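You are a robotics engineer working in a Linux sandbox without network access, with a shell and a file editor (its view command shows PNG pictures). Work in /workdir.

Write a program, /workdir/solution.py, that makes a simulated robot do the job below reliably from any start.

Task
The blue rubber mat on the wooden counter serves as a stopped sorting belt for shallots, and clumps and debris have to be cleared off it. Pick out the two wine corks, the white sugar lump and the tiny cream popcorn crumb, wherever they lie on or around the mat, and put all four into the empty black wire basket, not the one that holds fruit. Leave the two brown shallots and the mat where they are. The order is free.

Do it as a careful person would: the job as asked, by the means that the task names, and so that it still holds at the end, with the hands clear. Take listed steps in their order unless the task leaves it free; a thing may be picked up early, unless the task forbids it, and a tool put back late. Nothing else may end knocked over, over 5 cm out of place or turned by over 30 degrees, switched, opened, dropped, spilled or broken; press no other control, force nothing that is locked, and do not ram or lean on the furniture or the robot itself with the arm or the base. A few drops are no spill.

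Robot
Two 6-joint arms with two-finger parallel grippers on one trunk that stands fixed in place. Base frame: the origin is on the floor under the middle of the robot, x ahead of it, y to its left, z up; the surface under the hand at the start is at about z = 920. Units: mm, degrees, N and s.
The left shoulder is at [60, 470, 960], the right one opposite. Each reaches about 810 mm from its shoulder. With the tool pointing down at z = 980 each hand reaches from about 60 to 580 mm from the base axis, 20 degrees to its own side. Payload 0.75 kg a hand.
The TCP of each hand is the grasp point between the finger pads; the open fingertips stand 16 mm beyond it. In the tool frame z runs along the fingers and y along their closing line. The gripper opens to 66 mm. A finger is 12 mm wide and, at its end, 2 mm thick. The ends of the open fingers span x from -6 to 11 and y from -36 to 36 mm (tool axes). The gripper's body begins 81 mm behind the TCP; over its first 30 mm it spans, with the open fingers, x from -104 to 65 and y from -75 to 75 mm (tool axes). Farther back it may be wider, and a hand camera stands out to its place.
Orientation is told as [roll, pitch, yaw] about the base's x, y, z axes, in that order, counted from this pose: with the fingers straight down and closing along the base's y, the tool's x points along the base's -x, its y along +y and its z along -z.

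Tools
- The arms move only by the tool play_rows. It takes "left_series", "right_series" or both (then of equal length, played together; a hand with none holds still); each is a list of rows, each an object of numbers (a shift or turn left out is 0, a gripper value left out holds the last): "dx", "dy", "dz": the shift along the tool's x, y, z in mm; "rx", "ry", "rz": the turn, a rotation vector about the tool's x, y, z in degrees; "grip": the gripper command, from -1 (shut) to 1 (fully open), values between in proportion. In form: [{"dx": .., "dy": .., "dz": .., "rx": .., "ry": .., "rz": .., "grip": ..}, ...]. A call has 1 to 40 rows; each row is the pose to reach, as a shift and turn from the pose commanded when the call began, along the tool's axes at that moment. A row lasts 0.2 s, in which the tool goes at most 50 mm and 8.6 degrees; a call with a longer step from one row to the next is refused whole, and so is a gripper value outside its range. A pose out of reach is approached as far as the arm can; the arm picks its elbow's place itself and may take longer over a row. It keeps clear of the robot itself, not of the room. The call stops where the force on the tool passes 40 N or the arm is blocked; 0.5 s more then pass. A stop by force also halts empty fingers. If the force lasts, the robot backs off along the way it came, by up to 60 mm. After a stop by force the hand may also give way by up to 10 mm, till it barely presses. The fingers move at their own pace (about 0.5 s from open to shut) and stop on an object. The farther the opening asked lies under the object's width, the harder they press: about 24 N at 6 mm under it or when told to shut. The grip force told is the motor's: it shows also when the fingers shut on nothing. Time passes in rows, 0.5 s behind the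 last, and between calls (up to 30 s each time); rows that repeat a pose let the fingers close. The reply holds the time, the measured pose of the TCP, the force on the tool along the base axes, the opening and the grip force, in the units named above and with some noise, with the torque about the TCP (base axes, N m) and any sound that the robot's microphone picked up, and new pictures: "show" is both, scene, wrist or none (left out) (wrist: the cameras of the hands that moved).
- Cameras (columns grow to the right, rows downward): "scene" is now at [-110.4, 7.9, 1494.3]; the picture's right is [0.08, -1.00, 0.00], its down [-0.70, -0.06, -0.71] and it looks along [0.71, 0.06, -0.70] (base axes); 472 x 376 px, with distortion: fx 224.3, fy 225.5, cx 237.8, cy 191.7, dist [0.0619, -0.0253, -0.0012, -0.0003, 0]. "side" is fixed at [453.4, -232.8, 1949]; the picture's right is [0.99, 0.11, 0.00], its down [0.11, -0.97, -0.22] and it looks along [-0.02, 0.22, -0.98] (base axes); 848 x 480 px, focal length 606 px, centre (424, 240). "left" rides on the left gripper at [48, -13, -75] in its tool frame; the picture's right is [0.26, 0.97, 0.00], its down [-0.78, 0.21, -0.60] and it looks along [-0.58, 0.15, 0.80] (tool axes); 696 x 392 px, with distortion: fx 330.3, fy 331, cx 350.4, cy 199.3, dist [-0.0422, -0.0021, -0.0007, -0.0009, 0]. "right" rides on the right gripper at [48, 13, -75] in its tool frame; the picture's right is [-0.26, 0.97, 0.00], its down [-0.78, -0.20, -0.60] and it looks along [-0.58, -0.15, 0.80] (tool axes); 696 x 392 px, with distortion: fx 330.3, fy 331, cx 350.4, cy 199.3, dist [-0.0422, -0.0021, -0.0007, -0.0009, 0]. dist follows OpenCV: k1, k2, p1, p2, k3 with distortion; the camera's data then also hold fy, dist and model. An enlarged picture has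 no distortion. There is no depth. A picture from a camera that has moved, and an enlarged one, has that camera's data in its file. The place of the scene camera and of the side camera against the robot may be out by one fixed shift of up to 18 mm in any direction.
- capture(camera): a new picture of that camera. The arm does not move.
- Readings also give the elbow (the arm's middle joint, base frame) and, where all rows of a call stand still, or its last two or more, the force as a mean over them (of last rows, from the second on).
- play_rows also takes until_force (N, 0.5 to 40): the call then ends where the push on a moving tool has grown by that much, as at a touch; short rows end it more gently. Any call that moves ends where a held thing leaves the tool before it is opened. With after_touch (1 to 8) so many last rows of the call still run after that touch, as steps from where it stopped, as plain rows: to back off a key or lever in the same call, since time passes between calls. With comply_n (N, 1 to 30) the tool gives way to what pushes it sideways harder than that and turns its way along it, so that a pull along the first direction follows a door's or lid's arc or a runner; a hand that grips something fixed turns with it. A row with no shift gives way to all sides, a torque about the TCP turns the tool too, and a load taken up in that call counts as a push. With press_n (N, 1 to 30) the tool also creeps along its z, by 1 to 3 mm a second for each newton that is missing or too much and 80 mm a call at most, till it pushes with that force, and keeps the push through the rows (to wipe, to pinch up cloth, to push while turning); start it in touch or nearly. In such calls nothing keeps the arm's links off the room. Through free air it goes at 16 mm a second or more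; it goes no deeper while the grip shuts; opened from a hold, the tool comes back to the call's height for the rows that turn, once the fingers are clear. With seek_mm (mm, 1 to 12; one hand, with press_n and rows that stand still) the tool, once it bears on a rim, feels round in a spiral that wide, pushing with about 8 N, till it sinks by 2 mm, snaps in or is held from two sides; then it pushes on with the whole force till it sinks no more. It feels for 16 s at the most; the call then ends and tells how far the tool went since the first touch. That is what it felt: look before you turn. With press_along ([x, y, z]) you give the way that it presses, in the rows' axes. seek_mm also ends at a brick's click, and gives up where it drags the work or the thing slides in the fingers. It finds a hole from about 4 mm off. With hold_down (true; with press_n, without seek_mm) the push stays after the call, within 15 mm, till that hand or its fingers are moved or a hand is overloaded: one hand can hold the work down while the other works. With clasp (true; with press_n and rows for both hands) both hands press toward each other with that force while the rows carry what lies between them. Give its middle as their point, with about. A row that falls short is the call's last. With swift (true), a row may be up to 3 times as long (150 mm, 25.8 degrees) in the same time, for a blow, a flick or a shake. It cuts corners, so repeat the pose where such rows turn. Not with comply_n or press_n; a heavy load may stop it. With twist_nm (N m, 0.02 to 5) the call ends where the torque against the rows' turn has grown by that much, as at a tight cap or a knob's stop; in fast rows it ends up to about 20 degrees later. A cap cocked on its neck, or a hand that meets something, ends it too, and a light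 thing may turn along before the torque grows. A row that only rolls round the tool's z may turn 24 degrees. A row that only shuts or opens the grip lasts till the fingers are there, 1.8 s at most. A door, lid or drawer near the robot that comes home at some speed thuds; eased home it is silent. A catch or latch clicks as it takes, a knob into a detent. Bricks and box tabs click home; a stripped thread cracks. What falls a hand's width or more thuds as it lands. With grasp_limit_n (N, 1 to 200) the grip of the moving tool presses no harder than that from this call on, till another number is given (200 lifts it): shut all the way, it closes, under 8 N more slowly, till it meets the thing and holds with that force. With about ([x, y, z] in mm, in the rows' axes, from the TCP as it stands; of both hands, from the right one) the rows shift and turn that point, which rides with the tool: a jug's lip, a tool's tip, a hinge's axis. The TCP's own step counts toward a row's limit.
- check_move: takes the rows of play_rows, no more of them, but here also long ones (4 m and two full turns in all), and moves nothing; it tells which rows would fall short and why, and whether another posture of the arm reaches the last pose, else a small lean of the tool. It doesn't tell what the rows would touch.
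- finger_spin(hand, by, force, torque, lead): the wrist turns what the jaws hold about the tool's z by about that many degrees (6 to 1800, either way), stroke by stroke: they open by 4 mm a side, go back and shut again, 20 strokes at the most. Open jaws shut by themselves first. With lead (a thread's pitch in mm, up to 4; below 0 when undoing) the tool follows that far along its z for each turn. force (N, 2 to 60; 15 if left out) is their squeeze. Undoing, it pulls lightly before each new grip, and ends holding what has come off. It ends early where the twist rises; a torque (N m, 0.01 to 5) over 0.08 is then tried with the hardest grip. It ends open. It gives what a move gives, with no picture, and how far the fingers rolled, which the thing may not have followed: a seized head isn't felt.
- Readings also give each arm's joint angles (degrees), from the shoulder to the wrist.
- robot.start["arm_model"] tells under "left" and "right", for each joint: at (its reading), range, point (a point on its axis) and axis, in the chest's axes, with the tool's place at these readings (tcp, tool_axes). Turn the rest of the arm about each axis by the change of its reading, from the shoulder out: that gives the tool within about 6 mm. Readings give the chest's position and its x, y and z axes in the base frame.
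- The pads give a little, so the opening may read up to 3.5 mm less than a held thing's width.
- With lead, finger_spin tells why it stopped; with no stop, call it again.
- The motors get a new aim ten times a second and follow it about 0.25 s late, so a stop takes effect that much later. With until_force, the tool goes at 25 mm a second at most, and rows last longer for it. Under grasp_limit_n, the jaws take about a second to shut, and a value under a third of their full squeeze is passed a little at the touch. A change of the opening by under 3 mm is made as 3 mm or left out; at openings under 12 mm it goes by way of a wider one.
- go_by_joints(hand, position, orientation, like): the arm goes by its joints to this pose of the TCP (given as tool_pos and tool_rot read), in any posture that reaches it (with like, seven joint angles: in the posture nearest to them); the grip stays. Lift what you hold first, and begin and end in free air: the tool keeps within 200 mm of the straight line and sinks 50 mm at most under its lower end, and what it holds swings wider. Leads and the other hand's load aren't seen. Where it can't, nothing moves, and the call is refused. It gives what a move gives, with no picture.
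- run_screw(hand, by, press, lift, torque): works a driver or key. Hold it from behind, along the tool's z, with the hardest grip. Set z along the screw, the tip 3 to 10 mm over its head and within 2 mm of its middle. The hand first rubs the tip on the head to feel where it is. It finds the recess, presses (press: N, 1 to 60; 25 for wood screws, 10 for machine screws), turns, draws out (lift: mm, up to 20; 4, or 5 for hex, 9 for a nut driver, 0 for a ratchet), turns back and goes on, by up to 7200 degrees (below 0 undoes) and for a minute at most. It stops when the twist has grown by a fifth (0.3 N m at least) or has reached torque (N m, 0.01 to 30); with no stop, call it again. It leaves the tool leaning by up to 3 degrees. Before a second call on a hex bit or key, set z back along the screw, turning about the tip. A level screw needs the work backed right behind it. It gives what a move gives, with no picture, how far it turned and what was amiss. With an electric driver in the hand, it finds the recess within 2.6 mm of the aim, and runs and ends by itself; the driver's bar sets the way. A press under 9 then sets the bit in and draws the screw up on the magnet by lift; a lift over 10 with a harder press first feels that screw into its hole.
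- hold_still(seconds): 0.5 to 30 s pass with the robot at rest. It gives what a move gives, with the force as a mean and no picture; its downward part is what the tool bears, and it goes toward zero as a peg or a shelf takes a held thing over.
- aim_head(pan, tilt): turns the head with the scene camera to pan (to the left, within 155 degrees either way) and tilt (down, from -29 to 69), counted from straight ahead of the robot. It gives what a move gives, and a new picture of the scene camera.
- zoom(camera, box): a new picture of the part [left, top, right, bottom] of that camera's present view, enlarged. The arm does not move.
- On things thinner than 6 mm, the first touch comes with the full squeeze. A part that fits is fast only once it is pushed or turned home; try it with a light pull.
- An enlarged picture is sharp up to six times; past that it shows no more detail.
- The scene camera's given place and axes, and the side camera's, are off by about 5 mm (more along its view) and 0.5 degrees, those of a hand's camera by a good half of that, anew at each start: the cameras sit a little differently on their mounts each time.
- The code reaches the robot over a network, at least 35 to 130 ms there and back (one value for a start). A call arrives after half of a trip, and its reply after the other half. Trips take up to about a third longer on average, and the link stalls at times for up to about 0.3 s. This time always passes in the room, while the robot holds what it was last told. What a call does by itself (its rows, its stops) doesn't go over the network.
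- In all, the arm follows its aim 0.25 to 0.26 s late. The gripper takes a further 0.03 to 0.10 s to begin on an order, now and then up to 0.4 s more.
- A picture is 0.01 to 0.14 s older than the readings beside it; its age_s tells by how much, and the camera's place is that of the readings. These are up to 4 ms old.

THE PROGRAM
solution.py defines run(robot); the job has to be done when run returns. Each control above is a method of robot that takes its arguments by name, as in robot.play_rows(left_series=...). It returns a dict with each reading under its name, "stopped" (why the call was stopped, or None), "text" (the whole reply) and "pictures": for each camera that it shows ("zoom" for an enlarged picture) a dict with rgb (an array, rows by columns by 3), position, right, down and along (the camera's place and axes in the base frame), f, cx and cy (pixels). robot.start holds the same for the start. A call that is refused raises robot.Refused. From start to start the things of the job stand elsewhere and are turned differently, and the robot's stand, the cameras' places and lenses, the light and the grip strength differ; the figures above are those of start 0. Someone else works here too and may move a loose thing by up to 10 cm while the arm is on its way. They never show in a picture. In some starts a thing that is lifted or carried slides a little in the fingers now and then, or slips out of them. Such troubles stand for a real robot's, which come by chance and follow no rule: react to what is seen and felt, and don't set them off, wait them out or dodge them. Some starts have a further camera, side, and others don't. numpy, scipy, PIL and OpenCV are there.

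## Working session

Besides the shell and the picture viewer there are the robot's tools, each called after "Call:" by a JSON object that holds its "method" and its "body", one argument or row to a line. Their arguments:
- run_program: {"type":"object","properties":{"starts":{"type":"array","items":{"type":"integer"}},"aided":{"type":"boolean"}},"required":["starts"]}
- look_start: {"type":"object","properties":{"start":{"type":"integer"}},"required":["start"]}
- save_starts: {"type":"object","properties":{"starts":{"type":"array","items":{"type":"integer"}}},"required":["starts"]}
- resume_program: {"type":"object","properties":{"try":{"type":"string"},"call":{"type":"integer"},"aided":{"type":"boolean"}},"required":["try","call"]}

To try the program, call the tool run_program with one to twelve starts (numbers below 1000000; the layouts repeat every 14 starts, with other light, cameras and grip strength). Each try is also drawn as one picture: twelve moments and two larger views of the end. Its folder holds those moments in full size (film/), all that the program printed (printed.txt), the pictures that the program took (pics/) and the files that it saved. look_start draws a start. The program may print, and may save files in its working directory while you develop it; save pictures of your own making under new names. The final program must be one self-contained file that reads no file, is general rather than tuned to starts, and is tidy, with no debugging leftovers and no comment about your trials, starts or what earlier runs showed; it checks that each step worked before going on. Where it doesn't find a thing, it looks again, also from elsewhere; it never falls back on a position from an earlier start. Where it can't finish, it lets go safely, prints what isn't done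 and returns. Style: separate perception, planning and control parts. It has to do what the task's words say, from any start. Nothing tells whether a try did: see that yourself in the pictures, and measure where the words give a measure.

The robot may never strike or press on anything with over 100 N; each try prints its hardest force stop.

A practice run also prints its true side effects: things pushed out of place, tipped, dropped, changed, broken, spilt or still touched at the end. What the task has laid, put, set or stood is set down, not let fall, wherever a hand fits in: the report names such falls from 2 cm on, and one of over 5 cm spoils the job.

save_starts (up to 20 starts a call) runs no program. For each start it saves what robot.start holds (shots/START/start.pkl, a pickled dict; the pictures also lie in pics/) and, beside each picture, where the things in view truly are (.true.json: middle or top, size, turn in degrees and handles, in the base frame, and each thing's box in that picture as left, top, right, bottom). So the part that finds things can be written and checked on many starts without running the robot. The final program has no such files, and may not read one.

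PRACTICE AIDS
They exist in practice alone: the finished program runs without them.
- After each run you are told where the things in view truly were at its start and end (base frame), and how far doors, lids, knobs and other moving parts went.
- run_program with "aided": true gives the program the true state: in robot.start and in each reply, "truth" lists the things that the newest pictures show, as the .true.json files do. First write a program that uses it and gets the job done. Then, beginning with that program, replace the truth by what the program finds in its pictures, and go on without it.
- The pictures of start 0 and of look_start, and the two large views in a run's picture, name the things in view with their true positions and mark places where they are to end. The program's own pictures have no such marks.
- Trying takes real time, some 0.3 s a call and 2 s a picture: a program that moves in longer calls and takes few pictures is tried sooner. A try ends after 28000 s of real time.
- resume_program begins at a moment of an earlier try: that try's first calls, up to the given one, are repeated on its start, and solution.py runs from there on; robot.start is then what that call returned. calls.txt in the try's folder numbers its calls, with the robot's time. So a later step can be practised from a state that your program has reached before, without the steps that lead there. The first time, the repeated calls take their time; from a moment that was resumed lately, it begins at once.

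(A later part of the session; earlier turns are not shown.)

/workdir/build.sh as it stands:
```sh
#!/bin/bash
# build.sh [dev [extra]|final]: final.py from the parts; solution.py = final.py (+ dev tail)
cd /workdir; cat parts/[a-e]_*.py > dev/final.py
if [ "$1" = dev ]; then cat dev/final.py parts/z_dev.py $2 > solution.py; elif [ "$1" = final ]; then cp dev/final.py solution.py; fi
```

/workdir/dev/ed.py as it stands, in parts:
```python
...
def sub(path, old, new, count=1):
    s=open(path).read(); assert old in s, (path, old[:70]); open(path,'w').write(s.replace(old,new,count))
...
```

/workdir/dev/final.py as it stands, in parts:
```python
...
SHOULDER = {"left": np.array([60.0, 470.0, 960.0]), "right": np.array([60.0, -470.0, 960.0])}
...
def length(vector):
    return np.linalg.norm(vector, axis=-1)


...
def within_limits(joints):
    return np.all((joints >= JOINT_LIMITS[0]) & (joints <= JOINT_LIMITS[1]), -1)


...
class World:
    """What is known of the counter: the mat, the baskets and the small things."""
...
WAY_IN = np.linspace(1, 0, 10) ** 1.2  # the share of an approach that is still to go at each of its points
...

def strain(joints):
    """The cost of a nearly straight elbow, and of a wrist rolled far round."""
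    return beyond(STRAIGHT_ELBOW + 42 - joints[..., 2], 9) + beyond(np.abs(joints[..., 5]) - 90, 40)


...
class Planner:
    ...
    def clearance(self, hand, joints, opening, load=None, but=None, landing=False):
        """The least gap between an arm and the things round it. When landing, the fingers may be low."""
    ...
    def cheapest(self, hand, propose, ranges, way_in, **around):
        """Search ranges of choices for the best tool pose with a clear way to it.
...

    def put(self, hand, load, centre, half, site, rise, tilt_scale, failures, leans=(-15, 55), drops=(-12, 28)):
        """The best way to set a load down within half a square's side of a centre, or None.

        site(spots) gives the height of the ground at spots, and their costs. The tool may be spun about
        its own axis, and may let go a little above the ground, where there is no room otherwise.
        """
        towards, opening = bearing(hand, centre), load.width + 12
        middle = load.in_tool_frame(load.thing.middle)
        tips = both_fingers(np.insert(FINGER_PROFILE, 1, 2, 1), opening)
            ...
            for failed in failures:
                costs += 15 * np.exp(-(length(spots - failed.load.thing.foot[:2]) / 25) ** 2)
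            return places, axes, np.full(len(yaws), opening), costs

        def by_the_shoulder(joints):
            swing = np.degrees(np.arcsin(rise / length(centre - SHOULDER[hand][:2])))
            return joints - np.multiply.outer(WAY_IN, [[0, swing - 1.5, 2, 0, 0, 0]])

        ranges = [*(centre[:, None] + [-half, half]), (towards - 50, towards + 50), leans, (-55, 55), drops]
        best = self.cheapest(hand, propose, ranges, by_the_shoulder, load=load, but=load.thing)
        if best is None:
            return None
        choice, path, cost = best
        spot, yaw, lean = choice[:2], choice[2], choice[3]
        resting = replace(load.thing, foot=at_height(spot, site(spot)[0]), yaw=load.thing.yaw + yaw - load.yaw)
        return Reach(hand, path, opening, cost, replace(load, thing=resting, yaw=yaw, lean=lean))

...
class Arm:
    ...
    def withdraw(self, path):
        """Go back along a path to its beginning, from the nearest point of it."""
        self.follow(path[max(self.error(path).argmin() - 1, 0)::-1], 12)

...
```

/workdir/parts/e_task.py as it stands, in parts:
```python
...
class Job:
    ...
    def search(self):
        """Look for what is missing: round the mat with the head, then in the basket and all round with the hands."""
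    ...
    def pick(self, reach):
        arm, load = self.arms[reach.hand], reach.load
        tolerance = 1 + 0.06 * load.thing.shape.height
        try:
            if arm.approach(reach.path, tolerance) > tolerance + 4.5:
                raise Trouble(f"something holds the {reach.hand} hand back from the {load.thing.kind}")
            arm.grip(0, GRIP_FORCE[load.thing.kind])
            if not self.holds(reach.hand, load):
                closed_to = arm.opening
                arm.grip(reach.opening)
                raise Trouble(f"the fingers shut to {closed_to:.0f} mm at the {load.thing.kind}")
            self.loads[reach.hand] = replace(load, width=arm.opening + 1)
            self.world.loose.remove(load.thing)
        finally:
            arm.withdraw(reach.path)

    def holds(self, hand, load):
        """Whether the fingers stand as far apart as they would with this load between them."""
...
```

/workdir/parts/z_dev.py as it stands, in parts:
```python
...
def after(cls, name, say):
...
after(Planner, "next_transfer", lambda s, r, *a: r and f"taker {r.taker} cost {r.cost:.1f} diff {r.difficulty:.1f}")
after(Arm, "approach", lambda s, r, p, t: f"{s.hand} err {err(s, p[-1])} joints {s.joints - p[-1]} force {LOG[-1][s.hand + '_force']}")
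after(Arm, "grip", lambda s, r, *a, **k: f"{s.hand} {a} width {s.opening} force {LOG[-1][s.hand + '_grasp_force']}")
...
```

```bash
cd /workdir; for s in 32 41; do echo == $s; n=$(grep -n "PRINT Setback" runs/010_start$s/log.txt | head -1 | cut -d: -f1); sed -n "$((n-14)),$((n+12))p" runs/010_start$s/log.txt | cut -c1-240; done; grep -B3 -A3 STOPPED runs/010_start44/log.txt | cut -c1-240
```

```text
== 32
[ 48   84.5] follow left to [ 347.2  196.5 1077.4] err [1.2 1.4 1.2] F [0.8, 0.4, 7.2] w 36.9
[ 50   86.9] follow left to [ 358.5  187.  1003.3] err [-1.  -4.  -2.1] F [1.6, 0.6, 6.7] w 36.9
[ 52   88.1] found Counte cork(413,88 y0 s0.92) popco(372,152 y0 s0.79) sugar(370,221 y120 s0.82) cork(455,131 y0 s0.83)
[ 53   90.1] follow left to [ 359.6  183.7 1005.8] err [1.2 0.  1.4] F [-9.1, 6.2, -5.0] w 36.9
[ 53   90.1] REACH left popco(372,152 y0 s0.79) yaw -50 lean 31 open 37 bend 101 cost 0.6 tcp [370.7 153.3 942. ]
[ 54   93.0] follow left to [383.2 157.  946.3] err [2.6 0.7 0.4] F [-9.1, 8.9, 0.5] w 36.9
[ 55   94.2] follow left to [383.2 157.  946.3] err [ 0.7  0.2 -0.4] F [12.5, -8.5, -1.6] w 36.9
[ 56   95.7] follow left to [385.1 154.9 941.7] err [-0.4 -1.5  1.4] F [-5.0, 3.8, 2.5] w 36.9
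[ 57   96.9] follow left to [385.1 154.9 941.7] err [-0.6 -0.9  0.6] F [-7.0, 5.1, -0.5] w 36.9
[ 57   96.9] approach left err [-0.6 -0.9  0.6] joints [-0.1 -0.  -0.1 -0.1  0.  -0.2] force [-7.0, 5.1, -0.5]
[ 58   99.1] grip left (0, 10) width 13.7 force 8.5
[ 59  101.5] follow left to [ 359.6  183.7 1005.8] err [-2.3 -1.1 -1.6] F [-0.2, -1.1, -8.4] w 13.7
[ 60  106.5] STOPPED stopped in row 18 (left hand): the held thing left the tool; the commanded pose is now the measured one [7.5, -11.2, 5.7] [0.8, 0.5, 1.8]
[ 60  106.5] SOUND heard: thud
[ 60  106.5] PRINT Setback: the left arm was stopped in row 18 (left hand): the held thing left the tool; the commanded pose is now the measured one.
[ 62  114.2] follow left to [ 260.  470. 1160.] err [-1.1 -0.5 -2.8] F [7.4, -2.6, 7.5] w 0.0
[ 63  118.2] follow right to [ 359.5 -142.1 1105.8] err [ 1.9 -4.  -3.3] F [-12.1, -14.0, -10.0] w 66.1
[ 66  119.9] found Basket popco(367,-78 y0 s0.87)
[ 66  119.9] see_basket STORED popco(367,-78 y0 s0.87)
[ 67  123.7] follow right to [ 260. -470. 1160.] err [ 1.1  3.3 -1.9] F [8.8, 2.1, 10.1] w 66.1
[ 69  123.7] found Counte shall(544,285 y90 s0.90) shall(341,280 y81 s0.83) cork(414,90 y0 s0.92) sugar(371,222 y117 s0.91) cork(455,132 y0 s0.90)
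[ 69  123.7] survey MAP shall(544,285 y90 s0.90) shall(341,280 y81 s0.83) cork(414,90 y0 s0.92) sugar(371,222 y117 s0.91) cork(455,132 y0 s0.90) | stored popco(367,-78 y0 s0.87)
[ 69  123.7] next_transfer taker None cost 4.8 diff 1.4
[ 69  123.7] >line_up left sugar(371,222 y117 s0.91) yaw -60 lean 35 open 45 bend 112 cost 1.4
[ 70  129.6] follow left to [ 347.1  266.4 1078.8] err [2.9 1.5 0.1] F [1.6, 1.6, 6.8] w 45.2
[ 72  132.0] follow left to [ 362.9  259.7 1004.7] err [-0.4 -3.3 -1.3] F [0.7, 1.2, 6.8] w 45.2
[ 74  133.2] found Counte shall(543,285 y99 s0.88) sugar(370,220 y120 s0.93) cork(455,130 y0 s0.93) cork(412,89 y0 s0.69)
== 41
[190  331.7] found Counte shall(455,337 y81 s0.81) shall(658,343 y90 s0.89) cork(393,98 y148 s0.93)
[190  331.7] survey MAP shall(455,337 y81 s0.81) shall(658,343 y90 s0.89) cork(393,98 y148 s0.93) | stored popco(509,-23 y3 s0.86) cork(512,-90 y0 s0.86) sugar(547,-48 y151 s0.77)
[190  331.7] next_transfer taker None cost 7.2 diff 2.4
[190  331.7] >line_up right cork(393,98 y148 s0.93) yaw 24 lean 42 open 48 bend 38 cost 2.4
[191  338.3] follow right to [ 361.4   60.4 1077.4] err [-0.4 -0.2  0.8] F [-7.1, -19.5, -6.1] w 48.3
[193  340.5] follow right to [ 364.9   69.6 1002.9] err [-0.3  0.9 -3.1] F [-4.0, -11.1, 0.0] w 48.3
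[195  341.7] found Counte cork(393,98 y148 s0.95)
[196  343.0] follow right to [ 364.5   69.7 1002.9] err [1.  0.7 1.2] F [0.2, -1.2, -9.0] w 48.3
[196  343.0] REACH right cork(393,98 y148 s0.95) yaw 24 lean 42 open 48 bend 38 cost 2.4 tcp [395.6  99.4 949.9]
[197  345.8] follow right to [407.9  87.9 951.6] err [ 1.  -0.2  2.7] F [-12.4, -22.6, -1.2] w 48.3
[198  347.2] follow right to [411.2  89.3 947.6] err [0.7 1.5 0.1] F [-11.7, -24.3, -2.4] w 48.3
[198  347.2] approach right err [0.7 1.5 0.1] joints [ 0.1  0.4 -0.6 -0.2  0.1  0.2] force [-11.7, -24.3, -2.4]
[199  349.9] grip right (0, 14) width 19.2 force 12.5
[200  352.9] STOPPED stopped in row 9 (right hand): the held thing left the tool; the commanded pose is now the measured one [0.1, -0.9, 1.6] [-2.7, -5.5, -0.9]
[200  352.9] PRINT Setback: the right arm was stopped in row 9 (right hand): the held thing left the tool; the commanded pose is now the measured one.
[202  358.0] follow right to [ 419.3 -128.1 1108.6] err [ 1.5  1.4 -1.5] F [5.4, 5.4, -4.1] w 66.0
[205  359.5] found Basket popco(509,-23 y3 s0.84) cork(512,-90 y0 s0.87) sugar(547,-48 y148 s0.76)
[205  359.5] see_basket STORED cork(512,-90 y0 s0.87) popco(509,-23 y3 s0.84) sugar(547,-48 y148 s0.76)
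[206  363.4] follow right to [ 260. -470. 1160.] err [-0.9 -0.5  1.2] F [8.3, -0.4, 6.7] w 66.0
[208  363.4] found Counte shall(455,337 y81 s0.81) shall(658,343 y90 s0.89)
[208  363.4] found Counte cork*(334,77 y6 s0.85) sugar(523,431 y90 s0.58)
[208  363.4] survey MAP shall(455,337 y81 s0.81) shall(658,343 y90 s0.89) cork*(334,77 y6 s0.85) | stored cork(512,-90 y0 s0.87) popco(509,-23 y3 s0.84) sugar(547,-48 y148 s0.76)
[208  363.4] next_transfer taker None cost 9.4 diff 1.7
[208  363.4] >line_up right cork*(334,77 y6 s0.85) yaw 10 lean 34 open 50 bend 38 cost 1.7
[209  372.8] follow right to [ 304.9   51.9 1079. ] err [ 1.8  1.8 -1.4] F [-6.4, -22.4, -7.9] w 50.8
[211  375.1] follow right to [308.   62.5 998.6] err [ 0.4 -0.7  1.2] F [1.3, 3.2, 5.6] w 50.8
[213  376.2] found Counte cork*(334,77 y6 s0.86)
[ 86  143.3] follow right to [ 711.7 -169.1 1033.4] err [-0.9  2.2 -6.2] F [-29.7, -13.3, -6.8] w 17.3
[ 87  143.3] REACH right sugar(712,-175 y23 s0.94) yaw 24 lean 45 open 30 bend 25 cost 8.8 tcp [ 707.1 -177.4  946.5]
[ 88  146.6] follow right to [ 712.7 -168.6  956.4] err [ 3.2 -0.2  5. ] F [-8.5, -4.1, 2.6] w 17.3
[ 89  148.0] STOPPED stopped in row 3 (right hand): the force on the tool passed its limit at 40 N (the readings are from after the stop); the commanded pose is now the measured one [0.5, -0.6, 1.7] [-26.1, -12.9, -5.6]
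[ 90  149.2] follow right to [ 712.7 -168.6  956.4] err [-0.  -0.9 -7.9] F [-14.8, -7.9, 0.9] w 17.3
[ 91  150.5] follow right to [ 712.7 -168.6  956.4] err [1.1 0.6 8.5] F [22.0, 11.3, 0.0] w 17.3
[ 92  151.8] follow right to [ 712.7 -168.6  956.4] err [-1.1 -0.8 -2.8] F [8.9, 4.2, 7.5] w 17.3
--
[142  241.7] follow right to [ 696.9 -135.5  951.3] err [0.4 0.8 0.7] F [-19.7, -10.8, -1.1] w 10.8
[142  241.7] approach right err [0.4 0.8 0.7] joints [ 0.   0.2 -0.4  0.   0.1 -0. ] force [-19.7, -10.8, -1.1]
[143  243.0] grip right (23.8,) width 23.8 force 0.1
[144  244.1] STOPPED stopped in row 3 (right hand): the force on the tool passed its limit at 40 N (the readings are from after the stop); the commanded pose is now the measured one [0.3, 1.2, 0.7] [-31.7, -14.8, -6.4]
[145  247.7] follow right to [ 690.1 -138.8 1092.8] err [  3.3   0.2 -10.5] F [25.1, 10.9, 3.8] w 23.8
[146  251.3] follow right to [ 512.3 -217.5 1105.8] err [-1.9  0.4 -1.7] F [19.8, 11.3, 8.7] w 65.9
[149  252.8] found Basket popco(701,-140 y164 s0.79) sugar(721,-171 y18 s0.74)
```

```bash
cd /workdir; for r in 008_start7 008_start3 008_start20; do tail -2 runs/$r/calls.txt | cut -c1-200; done; ./build.sh dev
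```

```text
220 371.7 s play_rows
221 372.4 s play_rows
223 367.0 s play_rows
224 367.8 s play_rows
210 361.9 s play_rows
211 362.8 s play_rows
```

Call:
{"method": "resume_program", "body": {
  "try": "008_start7",
  "call": 221
}}

```text
start 7: the program ran to its end; ended at 644 s after 148 calls; force stops 0; side effects: none; picture: runs/011_start7/film.png
truly, at the start (base frame, mm): wine cork middle [489.0, 131.0, 944.0], turned 27.0 degrees; mesh basket middle [509.0, -112.0, 973.0], turned 173.0 degrees; wine cork middle [542.0, 151.0, 944.0], turned -77.0 degrees; popcorn crumb middle [360.0, 220.0, 928.0], turned -164.0 degrees; sugar lump middle [433.0, 208.0, 929.0], turned 87.0 degrees; shallot middle [383.0, 277.0, 937.0], turned -90.0 degrees; apple middle [523.0, -426.0, 956.0], turned -95.0 degrees; fruit basket middle [572.0, -435.0, 988.0], turned -90.0 degrees; apple middle [564.0, -491.0, 957.0], turned -87.0 degrees; drying mat middle [462.0, 175.0, 921.0], turned -90.0 degrees; apple middle [581.0, -384.0, 959.0], turned -72.0 degrees; orange middle [626.0, -443.0, 961.0], turned -91.0 degrees; shallot middle [586.0, 281.0, 936.0], turned -90.0 degrees
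truly, at the end (base frame, mm): wine cork middle [488.0, -92.0, 945.0], turned -27.0 degrees; mesh basket middle [509.0, -112.0, 973.0], turned 173.0 degrees; wine cork middle [490.0, -146.0, 945.0], turned -107.0 degrees; popcorn crumb middle [522.0, -138.0, 929.0], turned -139.0 degrees; sugar lump middle [533.0, -98.0, 930.0], turned 129.0 degrees; shallot middle [383.0, 277.0, 937.0], turned -90.0 degrees; apple middle [523.0, -426.0, 956.0], turned -95.0 degrees; fruit basket middle [572.0, -435.0, 988.0], turned -90.0 degrees; apple middle [564.0, -491.0, 957.0], turned -87.0 degrees; apple middle [581.0, -384.0, 959.0], turned -72.0 degrees; orange middle [626.0, -443.0, 961.0], turned -91.0 degrees; drying mat middle [462.0, 175.0, 921.0], turned -90.0 degrees; shallot middle [587.0, 281.0, 936.0], turned -90.0 degrees
truly, parts that move: peninsula cabinet top drawer slides from 0 (shut) to 434 (open) mm: 0 at the start, 0 to 0 on the way, 0 at the end
[149] Done: both corks, the sugar lump and the popcorn crumb are in the basket.
cpu 45 s, robot time 644 s, calls 149
```

```bash
cd /workdir; grep -v follow runs/011_start7/log.txt | cut -c1-220 | head -70
```

```text
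[  4  373.5] find_work Mat(centre=array([470.4, 180.4]), yaw=np.float64(0.2567298100388231)) basket [ 519.4 -106.6] fruit [ 572.8 -423.5] head [-0.  -0.   3.8  0.2 -0.  -0. ]
[  6  373.5] found Counte shall(392,283 y81 s0.85) shall(594,287 y90 s0.88)
[  6  373.5] found Counte 
[  6  373.5] survey MAP shall(392,283 y81 s0.85) shall(594,287 y90 s0.88) | stored 
[ 24  404.4] found Counte shall(391,283 y84 s0.94) shall(595,288 y90 s0.84)
[ 24  404.4] found Counte sugar*(285,59 y90 s0.72) sugar*(285,17 y90 s0.74) popco(397,370 y0 s0.61) popco(449,368 y0 s0.63)
[ 24  404.4] found Counte 
[ 24  404.4] found Counte popco(389,399 y0 s0.56) popco(424,366 y0 s0.56)
[ 24  404.4] found Counte shall(594,287 y96 s0.92)
[ 24  404.4] found Counte 
[ 24  404.4] found Counte shall(593,287 y96 s0.90)
[ 24  404.4] found Counte popco(655,354 y0 s0.58)
[ 24  404.4] found Counte shall(597,286 y105 s0.82)
[ 24  404.4] found Counte popco(371,-37 y0 s0.58)
[ 24  404.4] found Counte 
[ 24  404.4] found Counte popco(327,-92 y0 s0.85) sugar(359,-33 y144 s0.93)
[ 24  404.4] calibrate left [-0.4  0.1  0.   1.7  0.4  0.2  7.7  3.   3.1  0.2 -0.1 -1.5  3.1  0.4  0.2  0.  -0. ] good 6/6
[ 43  443.7] found Counte shall(594,288 y96 s0.84) popco(328,-88 y0 s0.84) sugar(359,-31 y141 s0.75) shall(390,279 y93 s0.74)
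[ 43  443.7] found Counte sugar(278,98 y93 s0.68) sugar(278,64 y93 s0.57) sugar*(281,25 y93 s0.55) popco(283,0 y0 s0.67) sugar*(361,375 y87 s0.57)
[ 43  443.7] found Counte shall(390,279 y93 s0.74)
[ 43  443.7] found Counte 
[ 43  443.7] found Counte shall(595,288 y90 s0.76) shall(391,281 y87 s0.75)
[ 43  443.7] found Counte popco(281,298 y0 s0.55) popco(281,282 y0 s0.57)
[ 43  443.7] found Counte shall(595,287 y87 s0.86) shall(390,279 y93 s0.74)
[ 43  443.7] found Counte sugar(316,468 y0 s0.58)
[ 43  443.7] found Counte shall(594,286 y87 s0.87)
[ 43  443.7] found Counte 
[ 43  443.7] found Counte 
[ 43  443.7] found Counte 
[ 43  443.7] calibrate right [ 1.8  0.4 -0.5 -4.8 -0.5 -3.   8.1  6.4  0.4 -0.3 -0.2  4.1  0.8 -3.3 -0.1 -0.1 -0. ] good 4/6
[ 46  457.7] found Counte shall(594,287 y90 s0.88) shall(392,283 y81 s0.85)
[ 46  457.7] found Counte 
[ 46  457.7] survey MAP sugar*(285,59 y90 s0.72) sugar*(285,17 y90 s0.74) popco(328,-88 y0 s0.84) sugar(359,-31 y141 s0.75) popco(281,298 y0 s0.55) popco(281,282 y0 s0.57) sugar(316,468 y0 s0.58) shall(594,287 y90 s0.88)
[ 46  457.7] next_transfer taker None cost 3.9 diff 3.2
[ 46  457.7] >line_up right sugar(359,-31 y141 s0.75) yaw -37 lean 17 open 44 bend 32 cost 3.2
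[ 48  465.4] sight_basket [ 519.4 -106.6] 0.18 from [ 519.4 -106.6]
[ 51  468.9] found Counte popco(326,-90 y0 s0.84) sugar(357,-33 y144 s0.92)
[ 51  468.9] found Counte sugar(289,-239 y90 s0.66) popco(323,-155 y0 s0.65)
[ 52  471.1] REACH right sugar(357,-33 y144 s0.92) yaw -35 lean 17 open 44 bend 35 cost 2.4 tcp [357.5 -33.  938.6]
[ 54  475.2] approach right err [-0.1 -0.3  0.1] joints [ 0.  -0.1  0.1 -0.1 -0.1  0.2] force [2.6, 4.8, 6.7]
[ 55  478.6] grip right (0, 12) width 17.4 force 9.2
[ 60  487.7] REACH right sugar(543,-92 y38 s0.92) yaw 39 lean 19 open 30 bend 41 cost 0.7 tcp [542.8 -91.9 943.2]
[ 63  493.9] approach right err [ 0.  -0.   0.3] joints [-0.1 -0.  -0.   0.3  0.  -0.2] force [23.5, 16.6, 4.4]
[ 64  495.2] grip right (30.4,) width 30.4 force 0.1
[ 69  503.4] found Basket sugar(546,-90 y41 s0.80)
[ 69  503.4] see_basket STORED sugar(546,-90 y41 s0.80)
[ 72  507.0] found Counte shall(594,287 y90 s0.88) shall(392,283 y81 s0.85)
[ 72  507.0] found Counte 
[ 72  507.0] survey MAP sugar*(285,59 y90 s0.72) sugar*(285,17 y90 s0.74) popco(281,298 y0 s0.55) popco(281,282 y0 s0.57) sugar(316,468 y0 s0.58) popco(326,-90 y0 s0.84) shall(594,287 y90 s0.88) shall(392,283 y81 s0.85) 
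[ 72  507.0] next_transfer taker None cost 1.1 diff 0.0
[ 72  507.0] >line_up right popco(326,-90 y0 s0.84) yaw 50 lean 20 open 37 bend 90 cost 0.0
[ 77  518.1] found Counte popco(327,-89 y0 s0.81)
[ 77  518.1] found Counte cork(329,-159 y0 s0.71)
[ 78  520.1] REACH right popco(327,-89 y0 s0.81) yaw 49 lean 17 open 33 bend 85 cost 1.4 tcp [327.5 -88.6 938.6]
[ 81  525.4] approach right err [-1.  -0.8  0.4] joints [ 0.1 -0.2  0.2 -0.2  0.   0.1] force [-0.9, -2.9, 5.4]
[ 82  528.4] grip right (0, 10) width 8.8 force 11.2
[ 87  536.2] REACH right popco(530,-132 y172 s0.81) yaw 41 lean 17 open 22 bend 53 cost 1.1 tcp [ 530.5 -132.2  942.5]
[ 89  541.0] approach right err [0.2 0.1 0.5] joints [ 0.  -0.1  0.1 -0.  -0.2 -0.1] force [3.8, 1.8, 6.2]
[ 90  542.4] grip right (21.8,) width 21.6 force 0.0
[ 95  550.3] found Basket sugar(547,-90 y41 s0.81) popco(533,-131 y172 s0.84)
[ 95  550.3] see_basket STORED popco(533,-131 y172 s0.84) sugar(547,-90 y41 s0.81)
[ 98  554.0] found Counte shall(594,287 y90 s0.88) shall(392,283 y81 s0.85)
[ 98  554.0] found Counte sugar(533,375 y81 s0.55)
[ 98  554.0] survey MAP popco(281,298 y0 s0.55) popco(281,282 y0 s0.57) sugar(316,468 y0 s0.58) cork(329,-159 y0 s0.71) shall(594,287 y90 s0.88) shall(392,283 y81 s0.85) | stored popco(533,-131 y172 s0.84) sugar(547,-90 
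[ 98  554.0] next_transfer taker None cost 0.3 diff 0.0
[ 98  554.0] >line_up right cork(329,-159 y0 s0.71) yaw 49 lean 16 open 48 bend 94 cost 0.0
[103  564.8] found Counte 
[103  564.8] found Counte cork(338,-222 y0 s0.77) cork(330,-159 y0 s0.84)
[104  567.2] REACH right cork(330,-159 y0 s0.84) yaw 53 lean 12 open 47 bend 90 cost 1.0 tcp [ 331.5 -156.7  946.5]
[106  571.3] approach right err [-0.3  0.1  0.2] joints [ 0.  -0.1  0.  -0.  -0.   0.1] force [1.5, 1.5, 7.0]
```

Call:
{"method": "resume_program", "body": {
  "try": "008_start3",
  "call": 224
}}

```text
start 3: the program ran to its end; ended at 690 s after 174 calls; force stops 0; side effects: none; picture: runs/012_start3/film.png
truly, at the start (base frame, mm): wine cork middle [592.0, 56.0, 944.0], turned -19.0 degrees; mesh basket middle [600.0, -108.0, 973.0], turned -178.0 degrees; wine cork middle [541.0, 195.0, 944.0], turned -65.0 degrees; popcorn crumb middle [487.0, 204.0, 928.0], turned 158.0 degrees; sugar lump middle [534.0, 80.0, 929.0], turned -13.0 degrees; shallot middle [500.0, 277.0, 937.0], turned -90.0 degrees; apple middle [640.0, -426.0, 956.0], turned -95.0 degrees; fruit basket middle [689.0, -435.0, 988.0], turned -90.0 degrees; apple middle [681.0, -491.0, 957.0], turned -87.0 degrees
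truly, at the end (base frame, mm): wine cork middle [604.0, -136.0, 945.0], turned 17.0 degrees; mesh basket middle [601.0, -110.0, 973.0], turned -178.0 degrees; wine cork middle [572.0, -88.0, 945.0], turned -98.0 degrees; popcorn crumb middle [628.0, -114.0, 929.0], turned 121.0 degrees; sugar lump middle [604.0, -79.0, 930.0], turned -48.0 degrees; shallot middle [500.0, 277.0, 937.0], turned -90.0 degrees; apple middle [640.0, -426.0, 956.0], turned -95.0 degrees
truly, parts that move: peninsula cabinet top drawer slides from 0 (shut) to 434 (open) mm: 0 at the start, 0 to 0 on the way, 0 at the end; peninsula cabinet middle drawer slides from 0 (shut) to 434 (open) mm: 0 at the start, 0 to 0 on the way, 0 at the end
[175] Done: both corks, the sugar lump and the popcorn crumb are in the basket.
cpu 46 s, robot time 690 s, calls 175
```

Call:
{"method": "resume_program", "body": {
  "try": "008_start20",
  "call": 211
}}

```text
start 20: the program ran to its end; ended at 643 s after 148 calls; force stops 0; side effects: none; picture: runs/013_start20/film.png
truly, at the start (base frame, mm): wine cork middle [390.0, -14.0, 944.0], turned 160.0 degrees; mesh basket middle [559.0, -213.0, 973.0], turned 93.0 degrees; wine cork middle [630.0, 74.0, 944.0], turned -38.0 degrees; sugar lump middle [434.0, -12.0, 929.0], turned -143.0 degrees; apple middle [593.0, -526.0, 956.0], turned -95.0 degrees; fruit basket middle [642.0, -535.0, 988.0], turned -90.0 degrees; shallot middle [453.0, 177.0, 937.0], turned -90.0 degrees; apple middle [651.0, -484.0, 959.0], turned -72.0 degrees; apple middle [634.0, -591.0, 957.0], turned -87.0 degrees
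truly, at the end (base frame, mm): wine cork middle [550.0, -187.0, 945.0], turned -169.0 degrees; mesh basket middle [559.0, -213.0, 973.0], turned 93.0 degrees; wine cork middle [571.0, -242.0, 945.0], turned -125.0 degrees; popcorn crumb middle [587.0, -204.0, 929.0], turned 27.0 degrees; sugar lump middle [525.0, -234.0, 930.0], turned -162.0 degrees; apple middle [593.0, -526.0, 956.0], turned -95.0 degrees; shallot middle [453.0, 178.0, 937.0], turned -90.0 degrees; fruit basket middle [642.0, -535.0, 988.0], turned -90.0 degrees; apple middle [651.0, -484.0, 959.0], turned -72.0 degrees; apple middle [634.0, -591.0, 957.0], turned -87.0 degrees
truly, parts that move: peninsula cabinet top drawer slides from 0 (shut) to 434 (open) mm: 0 at the start, 0 to 0 on the way, 0 at the end; peninsula cabinet middle drawer slides from 0 (shut) to 434 (open) mm: 0 at the start, 0 to 0 on the way, 0 at the end; dishwasher start button slides from 0 (shut) to 2 (open) mm: -0 at the start, -0 to -0 on the way, -0 at the end
[149] Done: both corks, the sugar lump and the popcorn crumb are in the basket.
cpu 46 s, robot time 642 s, calls 149
```

```bash
cd /workdir; grep -v follow runs/012_start3/log.txt | grep -v "found Counte" | cut -c1-250; ls runs/008_start3; grep -h "basket middle" runs/008_start3/*.txt | head
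```

```text
[  4  369.0] find_work Mat(centre=array([565.7, 155. ]), yaw=np.float64(-0.5459787397571549)) basket [ 584.7 -129. ] fruit [ 659. -448.] head [ 0.1  0.1 -9.5 -0.2 -0.   0. ]
[  6  369.0] survey MAP shall(489,258 y78 s0.82) shall(690,260 y93 s0.90) sugar(449,-51 y45 s0.81) popco(358,340 y0 s0.57) | stored 
[ 24  401.1] calibrate left [ -0.8   0.2   0.1   0.7   0.7   0.4  -7.5 -15.2   1.7   0.1  -0.4   2.    0.9  -0.5  -0.   -0.2  -0.1] good 6/6
[ 43  438.9] calibrate right [ -0.9  -0.1  -0.5   1.7  -2.9  -2.9 -30.9 -18.6   1.3   0.1   0.3   2.    2.5  -1.7   0.1   0.2  -0. ] good 6/6
[ 46  450.9] survey MAP popco(420,-114 y0 s0.77) shall(690,260 y87 s0.90) sugar(449,-51 y45 s0.81) shall(489,258 y81 s0.79) popco(358,340 y0 s0.57) | stored 
[ 46  450.9] next_transfer taker right cost 7.6 diff 0.9
[ 46  450.9] >line_up left sugar(449,-51 y45 s0.81) yaw -45 lean 28 open 53 bend 41 cost 0.3
[ 52  464.7] REACH left sugar(448,-51 y45 s0.95) yaw -45 lean 28 open 53 bend 40 cost 0.3 tcp [446.9 -50.3 939. ]
[ 55  470.1] approach left err [0.1 0.3 1.2] joints [ 0.  -0.2  0.1  0.1 -0.  -0.2] force [-15.5, 17.3, 0.8]
[ 56  472.6] grip left (0, 12) width 26.3 force 12.2
[ 61  478.4] REACH left sugar(431,23 y39 s0.95) yaw -51 lean 27 open 39 bend 65 cost 1.8 tcp [430.1  24.  943.2]
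[ 63  481.9] approach left err [ 0.8 -0.2  0. ] joints [-0.1  0.1 -0.2  0.4  0.  -0.6] force [-3.4, 4.9, 3.6]
[ 64  483.7] grip left (39.3,) width 39.2 force 0.0
[ 68  490.7] survey MAP popco(419,-114 y0 s0.83) shall(690,260 y93 s0.90) shall(489,258 y78 s0.82) sugar(433,25 y36 s0.92) popco(359,340 y0 s0.58) | stored 
[ 68  490.7] next_transfer taker None cost 2.4 diff 0.8
[ 68  490.7] >line_up right popco(419,-114 y0 s0.83) yaw 36 lean 33 open 37 bend 83 cost 0.8
[ 74  504.1] REACH right popco(420,-113 y0 s0.76) yaw 33 lean 31 open 35 bend 80 cost 0.7 tcp [ 418.7 -113.7  939. ]
[ 78  510.9] approach right err [-0.1 -0.2  1.4] joints [-0.  -0.3  0.2  0.  -0.3  0.1] force [11.3, 12.0, -0.6]
[ 79  513.7] grip right (0, 10) width 10.8 force 9.0
[ 84  522.3] REACH right popco(611,-133 y179 s0.76) yaw 33 lean 38 open 24 bend 37 cost 1.8 tcp [ 608.2 -134.9  942.7]
[ 86  527.2] approach right err [1.2 0.1 2.2] joints [-0.  -0.1 -0.1 -0.2 -0.2  0.4] force [-13.9, -9.3, 2.8]
[ 87  528.6] grip right (23.8,) width 23.8 force 0.2
[ 92  537.6] found Basket popco(616,-135 y179 s0.82)
[ 92  537.6] see_basket STORED popco(616,-135 y179 s0.82)
[ 95  541.3] survey MAP popco(359,340 y0 s0.58) cork(425,-193 y0 s0.70) shall(690,260 y93 s0.90) shall(489,258 y78 s0.82) sugar(433,25 y36 s0.91) | stored popco(616,-135 y179 s0.82)
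[ 95  541.3] next_transfer taker None cost 2.9 diff 0.7
[ 95  541.3] >line_up right sugar(433,25 y36 s0.91) yaw 37 lean 32 open 44 bend 40 cost 0.7
[ 97  549.5] sight_basket [ 585.7 -129. ] 0.15 from [ 584.7 -129. ]
[101  554.6] REACH right sugar(433,25 y39 s0.94) yaw 38 lean 32 open 44 bend 40 cost 0.7 tcp [431.1  24.  942. ]
[103  558.8] approach right err [0.4 0.1 1.4] joints [-0.1 -0.2  0.2  0.1 -0.3 -0.4] force [-13.9, -19.8, -1.5]
[104  561.3] grip right (0, 12) width 17.5 force 10.5
[109  569.5] REACH right sugar(591,-98 y43 s0.94) yaw 42 lean 38 open 30 bend 35 cost 2.2 tcp [ 588.8 -100.8  944.3]
[111  574.4] approach right err [0.1 1.2 1.7] joints [ 0.  -0.  -0.1  0.2 -0.1  0.3] force [-2.0, -0.7, 6.1]
[112  575.8] grip right (30.5,) width 30.2 force 0.0
[117  584.8] found Basket popco(615,-135 y179 s0.79) sugar(593,-97 y39 s0.73)
[117  584.8] see_basket STORED popco(615,-135 y179 s0.79) sugar(593,-97 y39 s0.73)
[120  588.8] survey MAP popco(359,340 y0 s0.58) cork(425,-193 y0 s0.70) shall(690,260 y93 s0.90) shall(489,258 y78 s0.82) | stored popco(615,-135 y179 s0.79) sugar(593,-97 y39 s0.73)
[120  588.8] next_transfer taker None cost 3.1 diff 0.4
[120  588.8] >line_up right cork(425,-193 y0 s0.70) yaw 37 lean 29 open 48 bend 90 cost 0.4
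[129  607.8] REACH right cork(426,-193 y0 s0.70) yaw -22 lean 30 open 40 bend 72 cost 3.1 tcp [ 427.5 -194.2  947.4]
[131  612.0] approach right err [0.9 2.3 1.7] joints [-0.1  0.1 -0.7  0.6  0.1 -0.6] force [-11.2, -10.7, -0.6]
[132  614.2] grip right (0, 14) width 20.7 force 11.8
[137  622.2] REACH right cork(591,-155 y37 s0.70) yaw 15 lean 33 open 34 bend 36 cost 2.5 tcp [ 592.6 -154.3  952. ]
[140  628.1] approach right err [0.3 0.3 1.7] joints [ 0.  -0.  -0.2  0.   0.1 -0.1] force [-13.9, -9.6, 1.1]
[141  629.3] grip right (33.7,) width 33.7 force 0.1
[146  638.0] found Basket cork(591,-157 y37 s0.86) popco(615,-134 y0 s0.67) sugar(592,-98 y39 s0.73)
[146  638.0] see_basket STORED cork(591,-157 y37 s0.86) sugar(592,-98 y39 s0.73) popco(615,-134 y0 s0.67)
[149  642.0] survey MAP popco(359,340 y0 s0.58) cork(431,-246 y0 s0.64) shall(690,260 y93 s0.90) shall(489,258 y78 s0.82) | stored cork(591,-157 y37 s0.86) sugar(592,-98 y39 s0.73) popco(615,-134 y0 s0.67)
[149  642.0] next_transfer taker None cost 7.8 diff 0.3
[149  642.0] >line_up right cork(431,-246 y0 s0.64) yaw 31 lean 27 open 48 bend 94 cost 0.3
[155  653.2] REACH right cork(430,-244 y0 s0.93) yaw 32 lean 26 open 48 bend 92 cost 0.2 tcp [ 432.  -242.9  947.3]
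[157  657.4] approach right err [-1.4 -0.2 -1.4] joints [ 0.1  0.   0.2 -0.   0.1  0.1] force [1.8, 1.0, 4.7]
[158  660.0] grip right (0, 14) width 21.1 force 11.6
[163  668.0] REACH right cork(558,-108 y24 s0.93) yaw 56 lean 32 open 34 bend 35 cost 7.6 tcp [ 558.4 -106.9  952.6]
[166  674.3] approach right err [-2.3 -1.5 -2.3] joints [-0.1 -0.5  1.3  0.2 -0.4 -0.2] force [22.9, 15.8, 1.6]
[167  676.5] grip right (34.1,) width 33.8 force 0.0
[172  686.0] found Basket cork(591,-156 y37 s0.86) cork(558,-106 y24 s0.79) popco(616,-133 y0 s0.66) popco(593,-105 y0 s0.62)
[172  686.0] see_basket STORED cork(591,-156 y37 s0.86) cork(558,-106 y24 s0.79) popco(616,-133 y0 s0.66) sugar(592,-98 y39 s0.73)
[175  689.8] survey MAP popco(359,340 y0 s0.58) shall(690,260 y93 s0.90) shall(489,258 y78 s0.82) | stored cork(591,-156 y37 s0.86) cork(558,-106 y24 s0.79) popco(616,-133 y0 s0.66) sugar(592,-98 y39 s0.73)
[175  689.8] PRINT Done: both corks, the sugar lump and the popcorn crumb are in the basket.
calls.txt
film
film.png
log.pkl
log.txt
pics
printed.txt
solution.py
state.pkl
```

View /workdir/runs/010_start41/film.png

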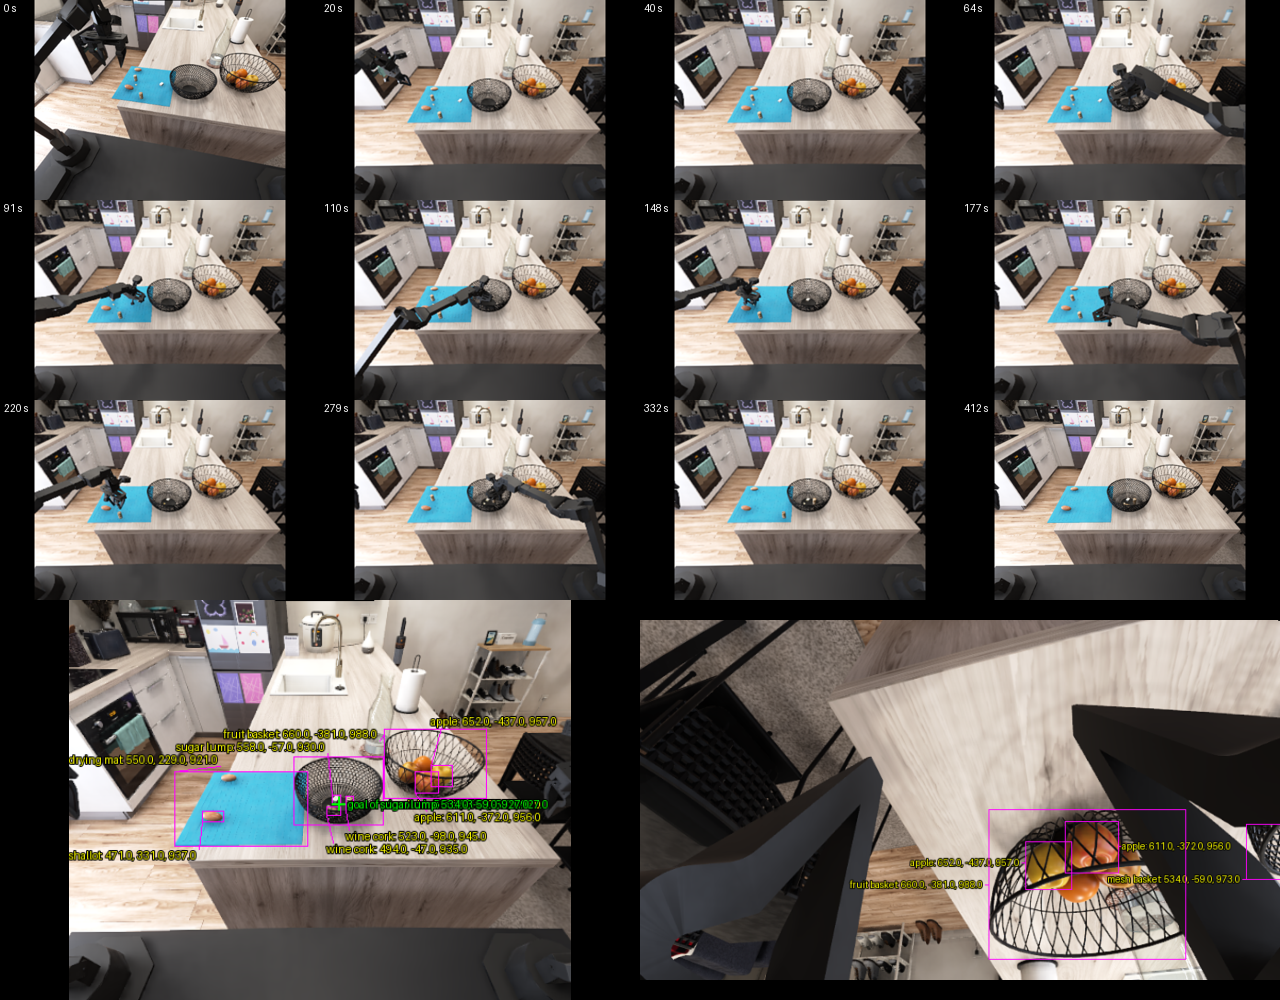

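```bash
cd /workdir/dev; cat ed.py; python3 - <<'E'
from ed import *
sub(C,'''def strain(joints):''','''def from_above(joints, reach, rise):
    """Paths that come down on postures by about this much, mostly by the shoulder, at this distance from it."""
    return joints - np.multiply.outer(WAY_IN, [[0, np.degrees(np.arcsin(rise / reach)) - 1.5, 2, 0, 0, 0]])


def strain(joints):''')
sub(C,'''        def by_the_shoulder(joints):
            swing = np.degrees(np.arcsin(rise / length(centre - SHOULDER[hand][:2])))
            return joints - np.multiply.outer(WAY_IN, [[0, swing - 1.5, 2, 0, 0, 0]])

        ranges = [*(centre[:, None] + [-half, half]), (towards - 50, towards + 50), leans, (-55, 55), drops]
        best = self.cheapest(hand, propose, ranges, by_the_shoulder, load=load, but=load.thing)
''','''        ranges = [*(centre[:, None] + [-half, half]), (towards - 50, towards + 50), leans, (-55, 55), drops]
        way_in = partial(from_above, reach=length(centre - SHOULDER[hand][:2]), rise=rise)
        best = self.cheapest(hand, propose, ranges, way_in, load=load, but=load.thing)
''')
sub(C,'''    def put(self, hand, load, centre, half,''','''    def lift(self, reach):
        """The path by which to leave a pick: upright if there is room, to keep the load off the counter's edge."""
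        hand, load = reach.hand, reach.load
        upright = from_above(reach.path[-1], length(load.place - SHOULDER[hand]), 65)[:, 0]
        gaps = self.clearance(hand, np.array([upright, reach.path]), load.width, load, load.thing, landing=True).min(1)
        return upright if gaps[0] >= min(15, gaps[1] - 0.5) and within_limits(upright).all() else reach.path

    def put(self, hand, load, centre, half,''')
sub(E,'''        arm, load = self.arms[reach.hand], reach.load
        tolerance''','''        arm, load, way_out = self.arms[reach.hand], reach.load, reach.path
        tolerance''')
sub(E,'''            self.world.loose.remove(load.thing)
        finally:
            arm.withdraw(reach.path)
''','''            self.world.loose.remove(load.thing)
            way_out = self.planner.lift(reach)
        finally:
            arm.withdraw(way_out)
''')
sub(Z,'''after(Arm, "approach"''','''after(Planner, "lift", lambda s, r, reach: "upright" if r is not reach.path else "BACK")
after(Arm, "approach"''')
E
cat > /workdir/parts/x_search.py <<'E'


_cd = Job.clear_debris
def clear_debris(self):
    leads = World.leads
    World.leads = property(lambda s: [])
    self.search()
    World.leads = leads
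    _cd(self)
Job.clear_debris = clear_debris
E
cd /workdir; ./build.sh dev parts/x_search.py; python3 -c "import solution"
```

```text
A,B,C,D,E,Z=[f'/workdir/parts/{n}' for n in ('a_geometry.py','b_perception.py','c_planning.py','d_control.py','e_task.py','z_dev.py')]
def sub(path, old, new, count=1):
    s=open(path).read(); assert old in s, (path, old[:70]); open(path,'w').write(s.replace(old,new,count))
def between(path, start, end, new):
    s=open(path).read(); a=s.index(start); b=s.index(end,a) if end else len(s); open(path,'w').write(s[:a]+new+s[b:])
```

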